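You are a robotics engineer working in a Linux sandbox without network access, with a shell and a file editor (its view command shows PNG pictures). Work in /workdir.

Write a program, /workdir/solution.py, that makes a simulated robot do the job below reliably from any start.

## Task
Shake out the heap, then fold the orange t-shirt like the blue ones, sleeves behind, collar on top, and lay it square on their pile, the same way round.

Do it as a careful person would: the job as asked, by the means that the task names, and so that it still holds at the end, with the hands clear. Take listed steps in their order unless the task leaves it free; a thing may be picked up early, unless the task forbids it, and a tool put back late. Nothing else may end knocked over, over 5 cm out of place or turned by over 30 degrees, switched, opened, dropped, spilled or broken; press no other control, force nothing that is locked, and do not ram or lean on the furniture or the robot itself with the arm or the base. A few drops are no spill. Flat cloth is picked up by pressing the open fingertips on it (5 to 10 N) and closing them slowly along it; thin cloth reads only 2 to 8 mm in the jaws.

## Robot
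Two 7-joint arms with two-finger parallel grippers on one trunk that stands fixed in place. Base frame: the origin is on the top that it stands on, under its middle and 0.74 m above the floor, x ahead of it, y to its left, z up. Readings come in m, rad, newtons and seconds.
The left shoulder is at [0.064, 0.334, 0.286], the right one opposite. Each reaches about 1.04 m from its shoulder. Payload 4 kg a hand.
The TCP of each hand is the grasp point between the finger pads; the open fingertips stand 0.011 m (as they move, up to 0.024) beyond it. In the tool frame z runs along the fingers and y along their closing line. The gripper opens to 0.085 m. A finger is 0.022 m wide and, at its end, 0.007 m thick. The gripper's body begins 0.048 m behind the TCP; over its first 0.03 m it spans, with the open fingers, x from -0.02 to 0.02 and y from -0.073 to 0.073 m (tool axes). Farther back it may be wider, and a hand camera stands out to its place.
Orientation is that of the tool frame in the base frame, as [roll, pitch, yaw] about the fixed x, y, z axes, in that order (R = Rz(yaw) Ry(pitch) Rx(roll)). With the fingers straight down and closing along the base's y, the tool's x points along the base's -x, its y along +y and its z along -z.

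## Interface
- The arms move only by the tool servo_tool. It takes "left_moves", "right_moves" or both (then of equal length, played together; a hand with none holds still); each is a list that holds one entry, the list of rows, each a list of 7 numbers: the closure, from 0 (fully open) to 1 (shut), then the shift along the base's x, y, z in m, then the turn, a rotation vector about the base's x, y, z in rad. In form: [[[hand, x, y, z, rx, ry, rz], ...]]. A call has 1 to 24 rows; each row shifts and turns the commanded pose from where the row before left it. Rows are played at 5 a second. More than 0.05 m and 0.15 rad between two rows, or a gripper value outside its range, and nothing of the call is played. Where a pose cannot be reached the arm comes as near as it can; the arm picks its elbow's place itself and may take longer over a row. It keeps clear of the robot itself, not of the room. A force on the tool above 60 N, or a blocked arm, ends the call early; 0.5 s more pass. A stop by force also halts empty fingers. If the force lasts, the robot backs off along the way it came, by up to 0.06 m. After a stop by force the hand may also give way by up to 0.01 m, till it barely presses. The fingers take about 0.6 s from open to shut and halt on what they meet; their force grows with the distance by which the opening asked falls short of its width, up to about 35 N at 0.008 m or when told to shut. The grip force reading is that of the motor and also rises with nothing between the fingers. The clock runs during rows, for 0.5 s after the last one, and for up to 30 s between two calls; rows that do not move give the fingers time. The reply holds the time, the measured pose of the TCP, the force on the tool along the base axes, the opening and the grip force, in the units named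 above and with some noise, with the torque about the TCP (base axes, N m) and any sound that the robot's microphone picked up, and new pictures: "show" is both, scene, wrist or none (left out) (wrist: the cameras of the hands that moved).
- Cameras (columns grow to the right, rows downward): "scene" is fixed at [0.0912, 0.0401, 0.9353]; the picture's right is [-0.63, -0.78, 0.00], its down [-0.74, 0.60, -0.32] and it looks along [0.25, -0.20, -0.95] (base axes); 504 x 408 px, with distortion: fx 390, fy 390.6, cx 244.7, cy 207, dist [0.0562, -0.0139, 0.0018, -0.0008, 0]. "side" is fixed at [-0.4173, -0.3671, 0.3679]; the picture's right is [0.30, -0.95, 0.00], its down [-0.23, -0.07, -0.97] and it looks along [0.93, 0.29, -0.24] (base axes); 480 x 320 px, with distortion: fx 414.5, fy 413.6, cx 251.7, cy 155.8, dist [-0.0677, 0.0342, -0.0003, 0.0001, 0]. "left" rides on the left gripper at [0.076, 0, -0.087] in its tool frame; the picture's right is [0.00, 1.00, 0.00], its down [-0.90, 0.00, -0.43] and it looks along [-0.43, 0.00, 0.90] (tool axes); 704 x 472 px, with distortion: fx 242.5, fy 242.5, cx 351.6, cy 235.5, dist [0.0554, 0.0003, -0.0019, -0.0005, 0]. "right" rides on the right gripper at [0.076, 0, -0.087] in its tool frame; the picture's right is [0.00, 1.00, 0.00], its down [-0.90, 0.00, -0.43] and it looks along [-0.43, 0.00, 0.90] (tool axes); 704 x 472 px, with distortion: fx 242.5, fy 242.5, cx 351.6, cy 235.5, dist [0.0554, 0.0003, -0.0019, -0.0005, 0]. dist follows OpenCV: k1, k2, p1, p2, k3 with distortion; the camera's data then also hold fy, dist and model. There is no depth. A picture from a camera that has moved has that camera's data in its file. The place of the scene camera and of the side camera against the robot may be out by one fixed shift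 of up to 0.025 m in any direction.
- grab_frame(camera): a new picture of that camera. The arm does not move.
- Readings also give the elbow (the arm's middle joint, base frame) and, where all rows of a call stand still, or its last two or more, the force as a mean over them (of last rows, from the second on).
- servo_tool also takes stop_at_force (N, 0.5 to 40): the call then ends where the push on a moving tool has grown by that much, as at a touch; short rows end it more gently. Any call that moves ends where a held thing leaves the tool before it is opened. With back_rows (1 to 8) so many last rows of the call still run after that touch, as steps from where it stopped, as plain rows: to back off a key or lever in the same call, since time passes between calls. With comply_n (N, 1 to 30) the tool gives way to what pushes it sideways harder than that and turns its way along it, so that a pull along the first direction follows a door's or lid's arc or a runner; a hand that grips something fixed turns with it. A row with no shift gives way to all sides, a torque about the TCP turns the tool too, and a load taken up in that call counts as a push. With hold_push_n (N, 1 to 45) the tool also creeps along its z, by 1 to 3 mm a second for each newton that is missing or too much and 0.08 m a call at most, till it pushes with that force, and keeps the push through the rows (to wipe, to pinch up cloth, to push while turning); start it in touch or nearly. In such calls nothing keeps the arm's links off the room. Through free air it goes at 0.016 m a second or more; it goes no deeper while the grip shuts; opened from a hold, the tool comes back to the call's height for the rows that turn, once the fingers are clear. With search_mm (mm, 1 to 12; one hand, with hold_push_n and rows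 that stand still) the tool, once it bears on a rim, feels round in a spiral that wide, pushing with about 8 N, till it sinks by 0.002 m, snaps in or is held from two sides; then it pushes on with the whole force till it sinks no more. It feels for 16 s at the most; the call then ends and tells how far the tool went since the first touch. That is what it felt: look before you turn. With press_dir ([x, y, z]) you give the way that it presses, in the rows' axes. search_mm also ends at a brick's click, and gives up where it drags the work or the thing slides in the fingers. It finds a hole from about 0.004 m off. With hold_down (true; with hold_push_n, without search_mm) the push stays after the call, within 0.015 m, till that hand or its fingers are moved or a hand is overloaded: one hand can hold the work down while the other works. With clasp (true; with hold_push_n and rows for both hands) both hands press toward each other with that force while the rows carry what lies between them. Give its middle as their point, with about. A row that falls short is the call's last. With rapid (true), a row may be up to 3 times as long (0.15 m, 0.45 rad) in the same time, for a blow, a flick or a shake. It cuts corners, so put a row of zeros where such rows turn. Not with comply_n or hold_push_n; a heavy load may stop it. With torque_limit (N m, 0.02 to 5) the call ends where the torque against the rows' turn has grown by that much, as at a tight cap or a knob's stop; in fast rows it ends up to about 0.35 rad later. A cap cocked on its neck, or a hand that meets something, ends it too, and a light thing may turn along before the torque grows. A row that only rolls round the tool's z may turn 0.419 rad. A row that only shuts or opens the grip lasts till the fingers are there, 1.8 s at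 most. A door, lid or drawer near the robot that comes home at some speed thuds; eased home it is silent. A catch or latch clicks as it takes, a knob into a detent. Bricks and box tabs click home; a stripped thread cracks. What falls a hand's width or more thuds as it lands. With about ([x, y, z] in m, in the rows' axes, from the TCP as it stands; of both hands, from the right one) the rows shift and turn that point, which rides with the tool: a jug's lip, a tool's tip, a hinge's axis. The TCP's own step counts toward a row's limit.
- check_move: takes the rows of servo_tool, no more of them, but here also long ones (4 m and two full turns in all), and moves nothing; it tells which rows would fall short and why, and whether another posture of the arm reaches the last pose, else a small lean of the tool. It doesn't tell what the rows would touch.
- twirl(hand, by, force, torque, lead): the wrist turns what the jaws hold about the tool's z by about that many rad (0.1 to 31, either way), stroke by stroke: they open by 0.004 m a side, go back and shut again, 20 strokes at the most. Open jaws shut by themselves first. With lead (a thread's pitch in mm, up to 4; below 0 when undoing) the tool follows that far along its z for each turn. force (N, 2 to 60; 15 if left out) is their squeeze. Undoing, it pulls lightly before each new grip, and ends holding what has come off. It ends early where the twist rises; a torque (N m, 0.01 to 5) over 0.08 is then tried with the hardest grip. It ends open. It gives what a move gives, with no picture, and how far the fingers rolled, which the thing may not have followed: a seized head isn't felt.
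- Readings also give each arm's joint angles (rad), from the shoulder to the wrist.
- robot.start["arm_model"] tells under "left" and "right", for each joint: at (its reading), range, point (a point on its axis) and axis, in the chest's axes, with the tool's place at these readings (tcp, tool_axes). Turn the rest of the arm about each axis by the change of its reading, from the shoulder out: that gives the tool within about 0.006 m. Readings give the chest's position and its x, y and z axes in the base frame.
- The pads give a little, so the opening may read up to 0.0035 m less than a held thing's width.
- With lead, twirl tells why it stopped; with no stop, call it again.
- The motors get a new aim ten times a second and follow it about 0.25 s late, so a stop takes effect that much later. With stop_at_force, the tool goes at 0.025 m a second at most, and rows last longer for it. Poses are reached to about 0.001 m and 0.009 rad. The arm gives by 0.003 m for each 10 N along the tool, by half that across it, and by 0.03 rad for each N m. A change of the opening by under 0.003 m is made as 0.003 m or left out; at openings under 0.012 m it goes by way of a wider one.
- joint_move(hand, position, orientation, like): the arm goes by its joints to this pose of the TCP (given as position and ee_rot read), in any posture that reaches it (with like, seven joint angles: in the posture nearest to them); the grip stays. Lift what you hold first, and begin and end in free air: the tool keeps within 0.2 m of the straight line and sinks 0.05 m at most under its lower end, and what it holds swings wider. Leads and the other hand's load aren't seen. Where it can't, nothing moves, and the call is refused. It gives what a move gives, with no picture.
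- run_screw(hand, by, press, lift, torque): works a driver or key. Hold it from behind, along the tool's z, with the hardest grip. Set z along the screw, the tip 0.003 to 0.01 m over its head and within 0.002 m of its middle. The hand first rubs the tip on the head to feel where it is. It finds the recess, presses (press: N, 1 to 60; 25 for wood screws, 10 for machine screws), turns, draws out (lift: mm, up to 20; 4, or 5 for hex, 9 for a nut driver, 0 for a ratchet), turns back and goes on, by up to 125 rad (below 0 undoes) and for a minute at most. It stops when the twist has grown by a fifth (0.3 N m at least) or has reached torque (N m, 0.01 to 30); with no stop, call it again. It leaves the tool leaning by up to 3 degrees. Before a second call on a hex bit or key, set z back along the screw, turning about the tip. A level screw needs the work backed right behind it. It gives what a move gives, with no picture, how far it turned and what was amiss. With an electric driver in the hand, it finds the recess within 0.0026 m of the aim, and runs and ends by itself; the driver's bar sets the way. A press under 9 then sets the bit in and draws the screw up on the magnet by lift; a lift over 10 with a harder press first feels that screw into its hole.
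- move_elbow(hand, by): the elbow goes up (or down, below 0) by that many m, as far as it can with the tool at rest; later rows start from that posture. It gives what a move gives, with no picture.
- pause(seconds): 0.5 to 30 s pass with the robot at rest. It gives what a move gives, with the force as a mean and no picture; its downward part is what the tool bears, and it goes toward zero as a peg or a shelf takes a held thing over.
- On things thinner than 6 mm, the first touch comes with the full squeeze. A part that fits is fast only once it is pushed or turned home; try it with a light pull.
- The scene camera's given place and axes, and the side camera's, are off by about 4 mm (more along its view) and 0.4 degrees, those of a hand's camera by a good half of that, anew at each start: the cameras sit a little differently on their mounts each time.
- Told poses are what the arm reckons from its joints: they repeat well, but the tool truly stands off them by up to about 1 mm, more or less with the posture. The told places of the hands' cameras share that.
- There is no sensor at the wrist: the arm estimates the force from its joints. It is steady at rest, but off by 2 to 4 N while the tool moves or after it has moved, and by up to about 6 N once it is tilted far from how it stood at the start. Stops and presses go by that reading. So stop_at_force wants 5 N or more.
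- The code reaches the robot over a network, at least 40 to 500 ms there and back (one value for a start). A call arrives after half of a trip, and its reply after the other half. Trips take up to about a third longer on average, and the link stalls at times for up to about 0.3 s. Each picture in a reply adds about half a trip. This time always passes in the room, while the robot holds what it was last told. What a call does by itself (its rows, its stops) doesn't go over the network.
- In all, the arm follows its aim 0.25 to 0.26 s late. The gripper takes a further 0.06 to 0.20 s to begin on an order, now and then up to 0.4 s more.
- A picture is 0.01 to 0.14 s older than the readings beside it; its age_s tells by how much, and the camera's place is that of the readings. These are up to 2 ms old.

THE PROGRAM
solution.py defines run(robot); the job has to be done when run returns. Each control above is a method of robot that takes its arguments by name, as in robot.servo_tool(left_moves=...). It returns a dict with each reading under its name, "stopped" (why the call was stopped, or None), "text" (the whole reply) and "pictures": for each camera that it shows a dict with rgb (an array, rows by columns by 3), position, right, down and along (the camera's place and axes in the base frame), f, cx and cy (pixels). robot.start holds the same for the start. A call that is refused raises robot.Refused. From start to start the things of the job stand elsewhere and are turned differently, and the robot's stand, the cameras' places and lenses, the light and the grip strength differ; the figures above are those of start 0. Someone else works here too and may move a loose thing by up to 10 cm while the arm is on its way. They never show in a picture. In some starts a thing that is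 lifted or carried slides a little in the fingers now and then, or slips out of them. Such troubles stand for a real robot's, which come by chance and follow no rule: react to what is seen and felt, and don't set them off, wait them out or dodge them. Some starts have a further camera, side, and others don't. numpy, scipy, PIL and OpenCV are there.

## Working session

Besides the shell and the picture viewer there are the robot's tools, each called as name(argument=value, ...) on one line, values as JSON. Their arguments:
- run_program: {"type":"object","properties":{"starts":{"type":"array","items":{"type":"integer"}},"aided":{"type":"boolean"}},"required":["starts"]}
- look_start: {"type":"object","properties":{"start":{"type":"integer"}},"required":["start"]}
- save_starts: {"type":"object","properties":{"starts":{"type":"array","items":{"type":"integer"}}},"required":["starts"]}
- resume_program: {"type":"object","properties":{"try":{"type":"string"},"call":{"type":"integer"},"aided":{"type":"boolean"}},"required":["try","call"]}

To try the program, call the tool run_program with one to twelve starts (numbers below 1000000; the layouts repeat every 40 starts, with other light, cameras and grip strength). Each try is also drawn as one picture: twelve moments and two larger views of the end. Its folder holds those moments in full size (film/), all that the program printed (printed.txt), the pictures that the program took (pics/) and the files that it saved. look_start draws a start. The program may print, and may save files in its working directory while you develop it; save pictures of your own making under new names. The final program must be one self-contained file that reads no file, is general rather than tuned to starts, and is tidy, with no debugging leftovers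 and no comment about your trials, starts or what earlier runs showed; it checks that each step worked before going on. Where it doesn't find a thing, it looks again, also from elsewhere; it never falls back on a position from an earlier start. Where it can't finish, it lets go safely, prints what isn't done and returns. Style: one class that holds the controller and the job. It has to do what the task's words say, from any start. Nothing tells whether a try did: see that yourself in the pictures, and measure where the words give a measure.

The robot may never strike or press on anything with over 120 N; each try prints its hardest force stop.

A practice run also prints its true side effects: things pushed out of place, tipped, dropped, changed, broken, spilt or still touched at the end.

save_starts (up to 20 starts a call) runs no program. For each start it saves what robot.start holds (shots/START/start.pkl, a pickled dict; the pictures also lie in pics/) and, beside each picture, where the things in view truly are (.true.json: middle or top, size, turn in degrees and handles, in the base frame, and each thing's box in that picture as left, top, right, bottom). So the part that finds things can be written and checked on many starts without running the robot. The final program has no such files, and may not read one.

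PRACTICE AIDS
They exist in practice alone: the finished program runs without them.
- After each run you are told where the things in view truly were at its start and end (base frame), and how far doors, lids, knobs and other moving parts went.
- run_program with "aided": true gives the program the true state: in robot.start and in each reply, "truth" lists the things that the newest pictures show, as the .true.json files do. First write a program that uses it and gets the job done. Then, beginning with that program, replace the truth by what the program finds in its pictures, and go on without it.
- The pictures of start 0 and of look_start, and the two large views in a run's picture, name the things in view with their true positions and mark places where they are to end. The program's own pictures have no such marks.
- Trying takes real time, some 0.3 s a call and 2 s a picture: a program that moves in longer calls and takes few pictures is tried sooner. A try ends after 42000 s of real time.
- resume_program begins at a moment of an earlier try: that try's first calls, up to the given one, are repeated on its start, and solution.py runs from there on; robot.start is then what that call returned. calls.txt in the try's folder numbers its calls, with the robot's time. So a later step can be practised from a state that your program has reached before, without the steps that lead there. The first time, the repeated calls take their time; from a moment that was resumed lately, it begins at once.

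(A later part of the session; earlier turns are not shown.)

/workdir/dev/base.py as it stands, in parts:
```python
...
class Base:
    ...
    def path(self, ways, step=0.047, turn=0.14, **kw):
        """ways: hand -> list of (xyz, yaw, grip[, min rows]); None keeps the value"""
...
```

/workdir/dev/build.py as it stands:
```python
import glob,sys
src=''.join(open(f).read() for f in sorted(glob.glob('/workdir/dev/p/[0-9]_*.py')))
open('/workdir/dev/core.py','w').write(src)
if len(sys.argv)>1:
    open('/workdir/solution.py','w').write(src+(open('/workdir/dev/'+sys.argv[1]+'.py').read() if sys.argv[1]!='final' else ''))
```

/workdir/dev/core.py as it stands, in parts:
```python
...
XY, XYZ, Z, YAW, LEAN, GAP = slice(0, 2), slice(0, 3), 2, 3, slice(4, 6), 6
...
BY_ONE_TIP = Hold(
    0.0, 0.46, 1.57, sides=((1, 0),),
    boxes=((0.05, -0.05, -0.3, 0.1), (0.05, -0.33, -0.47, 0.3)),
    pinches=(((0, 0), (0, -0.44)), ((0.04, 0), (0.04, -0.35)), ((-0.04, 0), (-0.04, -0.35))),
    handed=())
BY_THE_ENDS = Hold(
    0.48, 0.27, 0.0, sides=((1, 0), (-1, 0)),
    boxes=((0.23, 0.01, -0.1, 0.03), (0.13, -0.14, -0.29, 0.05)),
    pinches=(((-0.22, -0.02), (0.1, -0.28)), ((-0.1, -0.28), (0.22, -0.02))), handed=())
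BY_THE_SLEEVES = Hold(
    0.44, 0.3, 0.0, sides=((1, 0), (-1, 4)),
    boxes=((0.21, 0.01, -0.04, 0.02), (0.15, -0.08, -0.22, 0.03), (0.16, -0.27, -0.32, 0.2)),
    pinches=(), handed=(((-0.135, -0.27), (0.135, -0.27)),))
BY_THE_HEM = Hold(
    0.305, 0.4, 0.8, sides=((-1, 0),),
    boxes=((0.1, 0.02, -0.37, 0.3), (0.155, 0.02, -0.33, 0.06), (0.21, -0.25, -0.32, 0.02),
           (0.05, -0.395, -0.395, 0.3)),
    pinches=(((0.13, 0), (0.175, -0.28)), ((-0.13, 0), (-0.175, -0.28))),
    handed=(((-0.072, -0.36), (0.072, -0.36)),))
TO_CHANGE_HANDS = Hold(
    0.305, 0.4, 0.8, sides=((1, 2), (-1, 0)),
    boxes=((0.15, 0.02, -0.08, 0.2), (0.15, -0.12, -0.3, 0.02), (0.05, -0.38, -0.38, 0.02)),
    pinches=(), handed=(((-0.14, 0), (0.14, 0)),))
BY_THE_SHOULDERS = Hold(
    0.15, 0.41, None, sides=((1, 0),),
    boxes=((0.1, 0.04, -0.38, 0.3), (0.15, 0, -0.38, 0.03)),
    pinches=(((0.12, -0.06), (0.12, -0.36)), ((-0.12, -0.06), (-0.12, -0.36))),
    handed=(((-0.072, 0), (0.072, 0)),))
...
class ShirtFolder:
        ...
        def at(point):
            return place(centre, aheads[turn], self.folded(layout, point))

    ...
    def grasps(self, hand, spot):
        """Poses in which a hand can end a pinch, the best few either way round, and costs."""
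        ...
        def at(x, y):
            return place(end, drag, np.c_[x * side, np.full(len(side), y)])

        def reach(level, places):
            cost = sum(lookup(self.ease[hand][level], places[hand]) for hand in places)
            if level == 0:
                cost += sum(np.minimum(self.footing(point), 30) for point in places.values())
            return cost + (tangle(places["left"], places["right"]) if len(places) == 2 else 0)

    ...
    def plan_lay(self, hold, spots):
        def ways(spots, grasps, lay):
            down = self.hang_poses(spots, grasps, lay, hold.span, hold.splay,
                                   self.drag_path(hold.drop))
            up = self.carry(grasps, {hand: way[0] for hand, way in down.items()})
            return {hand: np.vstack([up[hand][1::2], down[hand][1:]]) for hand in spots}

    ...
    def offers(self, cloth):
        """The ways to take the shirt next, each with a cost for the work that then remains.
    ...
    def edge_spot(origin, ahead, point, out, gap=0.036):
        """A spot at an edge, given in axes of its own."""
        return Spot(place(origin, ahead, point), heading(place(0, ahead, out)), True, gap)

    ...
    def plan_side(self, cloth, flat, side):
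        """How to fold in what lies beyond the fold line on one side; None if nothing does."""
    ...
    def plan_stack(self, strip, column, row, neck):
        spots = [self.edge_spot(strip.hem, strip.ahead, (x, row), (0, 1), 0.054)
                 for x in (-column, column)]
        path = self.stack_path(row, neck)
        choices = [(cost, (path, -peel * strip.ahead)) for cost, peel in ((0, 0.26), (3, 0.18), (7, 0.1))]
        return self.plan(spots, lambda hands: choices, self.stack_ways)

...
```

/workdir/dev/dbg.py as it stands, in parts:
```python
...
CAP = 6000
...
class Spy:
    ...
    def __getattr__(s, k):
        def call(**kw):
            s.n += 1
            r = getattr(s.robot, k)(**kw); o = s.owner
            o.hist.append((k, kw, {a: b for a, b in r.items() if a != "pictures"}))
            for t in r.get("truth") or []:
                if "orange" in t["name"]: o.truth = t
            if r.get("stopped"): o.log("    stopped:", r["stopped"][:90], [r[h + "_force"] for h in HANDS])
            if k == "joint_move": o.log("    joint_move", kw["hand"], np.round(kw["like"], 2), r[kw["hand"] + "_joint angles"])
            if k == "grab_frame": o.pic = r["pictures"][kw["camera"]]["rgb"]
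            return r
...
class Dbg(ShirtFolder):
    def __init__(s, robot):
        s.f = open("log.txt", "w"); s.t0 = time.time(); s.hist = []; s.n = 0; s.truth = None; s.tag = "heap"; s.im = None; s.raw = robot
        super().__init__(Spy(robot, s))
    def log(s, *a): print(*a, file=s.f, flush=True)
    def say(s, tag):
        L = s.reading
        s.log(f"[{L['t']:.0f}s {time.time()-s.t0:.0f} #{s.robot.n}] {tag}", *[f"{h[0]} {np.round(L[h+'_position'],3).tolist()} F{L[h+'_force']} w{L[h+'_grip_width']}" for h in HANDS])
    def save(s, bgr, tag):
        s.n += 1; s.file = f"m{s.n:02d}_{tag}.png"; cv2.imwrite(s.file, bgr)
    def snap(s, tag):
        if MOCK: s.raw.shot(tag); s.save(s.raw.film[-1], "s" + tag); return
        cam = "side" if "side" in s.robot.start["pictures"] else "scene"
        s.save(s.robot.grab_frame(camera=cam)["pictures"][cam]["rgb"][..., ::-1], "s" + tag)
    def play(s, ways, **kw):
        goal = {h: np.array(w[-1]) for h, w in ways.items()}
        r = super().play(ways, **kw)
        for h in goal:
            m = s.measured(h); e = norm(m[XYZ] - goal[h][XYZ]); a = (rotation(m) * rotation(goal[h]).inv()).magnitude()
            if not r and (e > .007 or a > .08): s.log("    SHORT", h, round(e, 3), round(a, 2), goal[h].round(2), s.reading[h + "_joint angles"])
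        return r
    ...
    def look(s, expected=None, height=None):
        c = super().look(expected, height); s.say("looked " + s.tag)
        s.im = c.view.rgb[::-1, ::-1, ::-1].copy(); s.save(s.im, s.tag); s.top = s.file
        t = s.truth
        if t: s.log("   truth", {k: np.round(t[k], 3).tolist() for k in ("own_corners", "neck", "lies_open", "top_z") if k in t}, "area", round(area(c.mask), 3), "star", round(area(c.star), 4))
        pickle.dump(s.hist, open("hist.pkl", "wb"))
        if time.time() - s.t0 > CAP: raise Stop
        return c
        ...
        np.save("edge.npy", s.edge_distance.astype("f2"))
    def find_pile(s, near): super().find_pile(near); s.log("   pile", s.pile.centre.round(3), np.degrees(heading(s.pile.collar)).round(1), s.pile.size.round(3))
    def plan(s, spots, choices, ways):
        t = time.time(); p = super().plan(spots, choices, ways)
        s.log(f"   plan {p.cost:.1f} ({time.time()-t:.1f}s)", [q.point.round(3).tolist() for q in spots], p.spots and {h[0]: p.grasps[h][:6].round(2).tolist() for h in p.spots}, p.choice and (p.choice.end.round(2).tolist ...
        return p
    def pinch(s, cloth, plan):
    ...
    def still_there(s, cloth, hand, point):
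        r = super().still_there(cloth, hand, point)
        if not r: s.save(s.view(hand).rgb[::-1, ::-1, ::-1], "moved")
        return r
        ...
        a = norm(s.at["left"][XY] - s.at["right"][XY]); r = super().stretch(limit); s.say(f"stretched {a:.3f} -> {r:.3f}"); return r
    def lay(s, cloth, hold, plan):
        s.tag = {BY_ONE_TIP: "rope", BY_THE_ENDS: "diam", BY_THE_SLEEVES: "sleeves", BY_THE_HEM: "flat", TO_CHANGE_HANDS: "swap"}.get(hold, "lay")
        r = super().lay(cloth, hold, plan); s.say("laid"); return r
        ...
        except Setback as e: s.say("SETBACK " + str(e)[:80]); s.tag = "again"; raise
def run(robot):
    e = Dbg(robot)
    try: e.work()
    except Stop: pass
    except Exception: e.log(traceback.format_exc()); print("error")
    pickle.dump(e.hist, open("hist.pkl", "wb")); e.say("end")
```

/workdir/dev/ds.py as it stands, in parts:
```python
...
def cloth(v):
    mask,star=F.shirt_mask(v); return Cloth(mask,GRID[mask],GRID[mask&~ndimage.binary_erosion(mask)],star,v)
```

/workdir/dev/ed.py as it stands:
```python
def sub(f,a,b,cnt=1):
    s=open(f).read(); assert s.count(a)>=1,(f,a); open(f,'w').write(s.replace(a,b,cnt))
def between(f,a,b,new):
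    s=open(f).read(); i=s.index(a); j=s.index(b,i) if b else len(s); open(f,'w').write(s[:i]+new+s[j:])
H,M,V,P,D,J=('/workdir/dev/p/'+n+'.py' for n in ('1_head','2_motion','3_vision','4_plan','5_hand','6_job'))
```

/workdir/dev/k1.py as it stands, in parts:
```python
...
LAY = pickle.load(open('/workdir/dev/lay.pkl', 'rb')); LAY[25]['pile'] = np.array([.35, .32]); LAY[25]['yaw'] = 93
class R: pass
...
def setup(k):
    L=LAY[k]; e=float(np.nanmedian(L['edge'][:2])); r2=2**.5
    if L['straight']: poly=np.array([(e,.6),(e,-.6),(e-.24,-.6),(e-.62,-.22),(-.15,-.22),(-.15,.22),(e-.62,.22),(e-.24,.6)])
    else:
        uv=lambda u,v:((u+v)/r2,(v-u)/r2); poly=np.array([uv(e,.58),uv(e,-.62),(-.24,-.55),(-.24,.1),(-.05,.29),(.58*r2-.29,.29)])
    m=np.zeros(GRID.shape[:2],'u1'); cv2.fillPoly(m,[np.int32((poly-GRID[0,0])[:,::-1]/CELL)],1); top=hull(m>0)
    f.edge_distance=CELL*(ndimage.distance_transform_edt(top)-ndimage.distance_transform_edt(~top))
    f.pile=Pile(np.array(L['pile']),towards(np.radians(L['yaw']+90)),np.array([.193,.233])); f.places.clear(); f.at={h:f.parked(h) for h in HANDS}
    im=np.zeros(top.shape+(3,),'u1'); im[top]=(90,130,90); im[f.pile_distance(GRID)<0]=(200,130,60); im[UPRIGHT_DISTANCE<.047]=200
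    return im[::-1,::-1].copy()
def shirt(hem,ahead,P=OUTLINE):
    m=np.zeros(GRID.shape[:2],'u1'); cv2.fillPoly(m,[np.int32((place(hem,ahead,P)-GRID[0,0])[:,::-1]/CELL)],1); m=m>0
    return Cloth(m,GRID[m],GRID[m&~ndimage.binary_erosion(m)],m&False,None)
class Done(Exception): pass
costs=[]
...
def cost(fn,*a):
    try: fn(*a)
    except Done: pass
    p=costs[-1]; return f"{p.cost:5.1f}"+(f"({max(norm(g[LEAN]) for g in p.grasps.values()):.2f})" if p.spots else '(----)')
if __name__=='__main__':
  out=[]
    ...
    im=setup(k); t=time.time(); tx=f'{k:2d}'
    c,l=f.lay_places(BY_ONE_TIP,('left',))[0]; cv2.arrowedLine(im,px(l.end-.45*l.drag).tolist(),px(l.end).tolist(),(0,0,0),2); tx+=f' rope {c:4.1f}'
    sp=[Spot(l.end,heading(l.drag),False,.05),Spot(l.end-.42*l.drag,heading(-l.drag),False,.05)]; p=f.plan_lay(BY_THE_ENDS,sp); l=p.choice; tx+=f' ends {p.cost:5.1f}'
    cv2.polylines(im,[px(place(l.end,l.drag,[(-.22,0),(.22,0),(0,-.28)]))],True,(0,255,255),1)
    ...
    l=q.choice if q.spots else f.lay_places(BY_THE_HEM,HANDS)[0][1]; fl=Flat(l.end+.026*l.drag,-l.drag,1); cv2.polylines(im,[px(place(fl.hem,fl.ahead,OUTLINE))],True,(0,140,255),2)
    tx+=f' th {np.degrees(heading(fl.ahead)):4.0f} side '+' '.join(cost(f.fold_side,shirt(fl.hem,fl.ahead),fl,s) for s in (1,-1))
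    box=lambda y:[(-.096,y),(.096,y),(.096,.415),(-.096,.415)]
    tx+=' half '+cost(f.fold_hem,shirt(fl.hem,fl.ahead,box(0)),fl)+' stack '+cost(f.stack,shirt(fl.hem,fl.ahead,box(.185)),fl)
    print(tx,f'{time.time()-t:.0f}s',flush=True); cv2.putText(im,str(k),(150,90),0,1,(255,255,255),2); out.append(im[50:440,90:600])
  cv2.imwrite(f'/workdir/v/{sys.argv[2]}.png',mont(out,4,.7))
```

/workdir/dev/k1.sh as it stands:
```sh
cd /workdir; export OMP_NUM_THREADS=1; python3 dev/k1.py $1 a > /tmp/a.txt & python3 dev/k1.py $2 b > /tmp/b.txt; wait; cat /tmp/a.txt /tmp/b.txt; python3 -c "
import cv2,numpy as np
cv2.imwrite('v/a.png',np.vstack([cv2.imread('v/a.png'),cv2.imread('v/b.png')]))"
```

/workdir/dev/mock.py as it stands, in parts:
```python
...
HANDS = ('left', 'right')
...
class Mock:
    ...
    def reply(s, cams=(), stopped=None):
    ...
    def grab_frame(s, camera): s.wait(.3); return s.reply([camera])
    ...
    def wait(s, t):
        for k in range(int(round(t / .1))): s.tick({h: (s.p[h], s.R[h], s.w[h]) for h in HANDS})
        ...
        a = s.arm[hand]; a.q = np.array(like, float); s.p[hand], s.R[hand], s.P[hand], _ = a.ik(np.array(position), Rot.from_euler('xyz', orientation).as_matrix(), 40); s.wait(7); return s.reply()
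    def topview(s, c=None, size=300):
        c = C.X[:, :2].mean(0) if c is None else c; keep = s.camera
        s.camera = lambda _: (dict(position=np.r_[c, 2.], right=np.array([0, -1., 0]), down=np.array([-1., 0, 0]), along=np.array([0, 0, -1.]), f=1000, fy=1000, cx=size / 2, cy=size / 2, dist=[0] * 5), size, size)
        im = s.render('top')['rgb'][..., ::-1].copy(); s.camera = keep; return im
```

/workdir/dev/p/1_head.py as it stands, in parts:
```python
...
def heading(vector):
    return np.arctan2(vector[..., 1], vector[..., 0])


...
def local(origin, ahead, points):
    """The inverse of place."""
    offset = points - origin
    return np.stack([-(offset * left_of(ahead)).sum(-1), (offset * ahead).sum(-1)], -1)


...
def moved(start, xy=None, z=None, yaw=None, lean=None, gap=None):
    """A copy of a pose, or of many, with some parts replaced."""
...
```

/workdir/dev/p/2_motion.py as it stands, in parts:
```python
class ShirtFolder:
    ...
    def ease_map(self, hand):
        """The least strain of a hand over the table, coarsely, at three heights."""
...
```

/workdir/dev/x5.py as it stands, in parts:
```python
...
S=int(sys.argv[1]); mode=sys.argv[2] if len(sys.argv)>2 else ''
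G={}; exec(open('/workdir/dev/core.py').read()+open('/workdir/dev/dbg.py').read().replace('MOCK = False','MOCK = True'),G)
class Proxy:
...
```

```bash
cd /workdir; python3 - <<'E'
import sys; sys.path.insert(0,'dev')
from ed import *
G='dev/dbg.py'
sub(G,'''            if k == "joint_move":''','''            m = re.search(r"(left|right) hand out of reach.*", r.get("text", ""))
            if m: o.log("    short row:", m[1], m[0][m[0].index("(row"):][:110], r[m[1] + "_joint angles"])
            if k == "move_elbow": o.log("    move_elbow", kw["hand"], o.reading[kw["hand"] + "_joint angles"], o.reading[kw["hand"] + "_elbow"], "->", r[kw["hand"] + "_joint angles"], r[kw["hand"] + "_elbow"], round(r["t"] - o.reading["t"], 1))
            if k == "joint_move":''')
sub(G,'''            r = getattr(s.robot, k)(**kw); o = s.owner
''','''            o = s.owner
            try: r = getattr(s.robot, k)(**kw)
            except s.Refused as e: o.log("    REFUSED", k, str(e)[:200]); o.hist.append((k, kw, {})); raise
''')
between(G,'    def find_pile(','    def plan(','''    def find_pile(s, near):
        r = super().find_pile(near)
        if s.pile: s.log("   pile", s.pile.centre.round(3), np.degrees(heading(s.pile.collar)).round(1), s.pile.size.round(3), r)
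        return r
''')
sub(G,'p.choice and (p.choice.end.round(2).tolist(), int(np.degrees(heading(p.choice.drag))), int(p.choice.side)))','(p.choice.end.round(2).tolist(), int(np.degrees(heading(p.choice.drag))), int(p.choice.side)) if isinstance(p.choice, Lay) else "")')
sub(G,'if not r: s.save(','if not r: s.log("    ALARM"); s.save(')
between(G,'    def lay(s','def run(robot)','''    def offers(s, cloth):
        o = list(super().offers(cloth)); s.log("   offers", [(NAME[h], round(c)) for c, h, _ in o], "diameter", round(cdist(cloth.outline, cloth.outline).max(), 3)); return o
    def lay(s, cloth, hold, plan):
        s.tag = NAME[hold]; s.log("  LAY", s.tag, round(plan.cost, 1), (plan.choice.end.round(2).tolist(), int(np.degrees(heading(plan.choice.drag))), int(plan.choice.side)))
        return super().lay(cloth, hold, plan)
    def recognise(s, cloth, drag):
        r = super().recognise(cloth, drag); s.log("   shape", round(float(r.match), 2), r.face_up, "corners", r.corners is not None, "cuffs", r.cuffs is not None); return r
    def fit_flat(s, cloth, collar):
        r = super().fit_flat(cloth, collar); x = local(r.hem, r.ahead, cloth.points)[:, 0]
        s.log("   flat", r.hem.round(3), np.degrees(heading(r.ahead)).round(1), round(r.share, 2), round(x.min(), 3), round(x.max(), 3)); return r
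    def fit_strip(s, cloth, flat):
        r = super().fit_strip(cloth, flat); q = local(r.hem, r.ahead, cloth.points)
        s.log("   strip", r.hem.round(3), np.degrees(heading(r.ahead)).round(1), round(r.share, 2), q.min(0).round(3), q.max(0).round(3), [round(np.ptp(q[abs(q[:, 1] - y) < .004, 0]), 3) for y in (.03, .12, .21, .3, .35) if y < q[:, 1].max()]); return r
    def can_fold(s, *a): r = super().can_fold(*a); s.log("   can fold", r); return r
    def fold_sides(s, *a): s.tag = "side"; return super().fold_sides(*a)
    def stack(s, *a): s.tag = "end"; s.stacks += 1; return super().stack(*a)
    def wrists(s, tag):
        for h in HANDS: s.save(s.robot.grab_frame(camera=h)["pictures"][h]["rgb"][..., ::-1], "w" + tag + h[0])
    def follow(s, ways, step=0.047):
        if s.tag != "end" or step != .033: return super().follow(ways, step)
        s.log("   path", {h: local(s.pile.centre, s.pile.collar, w[:, XY]).round(3).tolist() for h, w in ways.items()})
        s.snap("hang"); s.wrists("hang"); s.say("hang"); s.hem()
        super().follow({h: w[:2] for h, w in ways.items()}, step); s.snap("mid"); s.wrists("mid"); s.say("mid"); s.hem()
        super().follow({h: w[2:] for h, w in ways.items()}, step); s.snap("down"); s.say("down"); s.hem()
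    def hem(s):
        if s.truth: P = np.array(s.truth["own_corners"] + [s.truth["neck"]]); s.log("   on pile", np.c_[local(s.pile.centre, s.pile.collar, P[:, :2]), P[:, 2]].round(3).tolist(), s.truth["top_z"])
    def leave_stack(s):
        iron = (s.stacks + int(abs(s.robot.start["left_position"][1]) * 1e4)) % 2; s.log("   iron", iron)
        if not iron: return super().leave_stack()
        steps = ((0, .001, .011), (.001, .002, .022), (.002, .002, .022), (.015, .002, .022), (.03, .002, .022), (.045, .004, .022), (.055, .02, .03), (.06, .06, .04), (.06, .1, .04))
        s.play({h: [moved(s.at[h], s.at[h][XY] + d * s.pile.collar, s.at[h][Z] + z, gap=g) for d, z, g in steps] for h in HANDS})
    def is_neat(s, cloth):
        r = super().is_neat(cloth); q = local(s.pile.centre, s.pile.collar, cloth.points); s.hem(); s.snap("end")
        s.log("STACK", "OK" if r else "BAD", np.percentile(q, (0, 1, 99, 100), axis=0).round(3).T.tolist())
        if time.time() - s.t0 > CAP - 900 or s.stacks >= 3: raise Stop
        return False
    def do_job(s):
        try: super().do_job()
        except Setback as e: s.say("SETBACK " + str(e)[:80]); s.tag = "again"; raise
        except Stop: raise
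        except Exception: s.log(traceback.format_exc()); s.tag = "again"; raise
NAME = {BY_ONE_TIP: "rope", BY_THE_ENDS: "diam", BY_THE_SLEEVES: "sleeves", BY_THE_HEM: "flat", TO_CHANGE_HANDS: "swap", BY_THE_SHOULDERS: "back"}
''')
sub(G,'s.raw = robot\n','s.raw = robot; s.stacks = 0\n')
sub(G,'if time.time() - s.t0 > CAP: raise Stop','if time.time() - s.t0 > CAP + {"side": 600, "end": 1500}.get(s.tag, 0): raise Stop')
K='dev/mock.py'
sub(K,'    def topview(','''    def move_elbow(s, hand, by):
        a = s.arm[hand]; p, R = s.p[hand], s.R[hand]
        for k in range(60):
            best = a.q.copy(), a.fk(a.q)[2][3][2]; q0 = a.q.copy()
            for d in (.06, -.06):
                a.q = q0.copy(); a.q[2] += d; a.q[0] += d * (-1 if hand == 'right' else 1) * 0; x, _, P, _ = a.ik(p, R, W=np.array([1, 1, .01, 1, 1, 1, 1]))
                if np.linalg.norm(x - p) < .001 and P[3][2] > best[1] + 1e-4: best = a.q.copy(), P[3][2]
            a.q = best[0]
            if (a.q == q0).all(): break
        s.p[hand], s.R[hand], s.P[hand], _ = a.fk(a.q); s.wait(1.5); return s.reply()
    def topview(''')
K='dev/k1.py'
sub(K,"f.places.clear(); f.at=","f.places.clear(); f.ease={h:f.ease_map(h) for h in HANDS}; f.at=")
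between(K,'class Done','if __name__','''def cost(p): return f"{p.cost:5.1f}"+(f"({max(norm(g[LEAN]) for g in p.grasps.values()):.2f})" if p.spots else '(----)')
''')
between(K,"    tx+=f' th ","    print(tx","""    tx+=f' th {np.degrees(heading(fl.ahead)):4.0f} side '+' '.join(cost(f.plan_side(shirt(fl.hem,fl.ahead),fl,s)) for s in (1,-1))
    p=f.plan_stack(fl,.072,.372,.42); tx+=' stack '+cost(p)+(f' {norm(p.choice[1]):.2f}' if p.spots else '')
    tx+=' back '+cost(f.plan_lay(BY_THE_SHOULDERS,[f.edge_spot(f.pile.centre,f.pile.collar,(x,.05),(0,1),.042) for x in (.068,-.068)]))
""")
sub(K,"l.end-.42*l.drag","l.end-.45*l.drag")
E
python3 dev/build.py; time bash dev/k1.sh 0,1,3,12,15,18 20,29,36,39,2,32
```

```text
 0 rope  0.0 ends   1.5 sl   2.1   1.2   1.1   1.9 hem   4.5   6.6   6.6   4.5 th  -83 side  11.6(0.36)   1.5(0.00) stack   3.4(0.24) 0.26 back   3.9(0.12) 16s
 1 rope  0.0 ends   0.9 sl   0.9   0.9   0.8   1.1 hem   3.9   4.2   4.2   3.7 th  -83 side  11.6(0.36)   0.5(0.00) stack   3.7(0.24) 0.26 back   2.9(0.12) 16s
 3 rope  0.3 ends   3.6 sl   4.6   1.7   2.3   6.6 hem  16.1  16.7  16.7  16.1 th  -90 side  10.6(0.36)   0.5(0.00) stack  32.4(0.12) 0.26 back   8.8(0.12) 17s
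12 rope  0.4 ends   2.8 sl   2.4   6.2   7.0   3.1 hem  15.7  14.1  14.1  15.7 th  -38 side   1.8(0.36)   0.7(0.00) stack   2.7(0.12) 0.26 back   6.8(0.24) 18s
15 rope  0.6 ends   6.9 sl   4.0   5.4  28.5  24.1 hem  14.2  14.2  14.0  14.2 th   52 side  24.1(0.48)   6.6(0.36) stack   6.4(0.12) 0.26 back   8.2(0.12) 19s
18 rope  0.2 ends   3.1 sl   6.4   2.4   3.9   8.0 hem  10.5  19.5  19.5  12.6 th  -90 side  21.1(0.36)   9.3(0.00) stack  39.3(0.24) 0.26 back   6.7(0.12) 20s
20 rope  0.6 ends   8.6 sl   3.9   7.6 120.0 120.0 hem  21.4  40.5   ---   --- th  -83 side  30.9(0.36)   7.1(0.00) stack 120.0(----) back  11.4(0.12) 17s
29 rope  1.2 ends  12.2 sl   9.2  10.8  15.4  13.0 hem  31.7  36.3  24.3  31.7 th  -83 side  31.4(0.24)   4.1(0.00) stack 120.0(----) back  15.4(0.24) 16s
36 rope  0.3 ends   1.8 sl   5.7   2.1   4.9   9.0 hem  12.3  15.8  15.8  13.9 th  -90 side  21.1(0.36)   6.6(0.00) stack 120.0(----) back   6.7(0.24) 18s
39 rope  0.4 ends   3.4 sl   2.9   3.9   4.4   4.7 hem   8.0   6.5   9.2   8.0 th   45 side  13.9(0.48)   3.6(0.24) stack   1.8(0.24) 0.26 back   8.8(0.24) 16s
 2 rope  0.0 ends   0.3 sl   0.4   0.2   0.2   0.4 hem   1.0   1.0   1.0   1.0 th   52 side   0.6(0.00)   1.0(0.24) stack   4.1(0.24) 0.26 back   1.9(0.36) 24s
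32 rope  0.0 ends   0.4 sl   0.6   0.7   0.4   0.4 hem   1.3   1.2   1.2   1.3 th   45 side   1.7(0.24)   2.5(0.36) stack   1.7(0.24) 0.26 back   0.5(0.12) 21s
real	2m17.781s
user	4m20.838s
sys	0m5.119s
```

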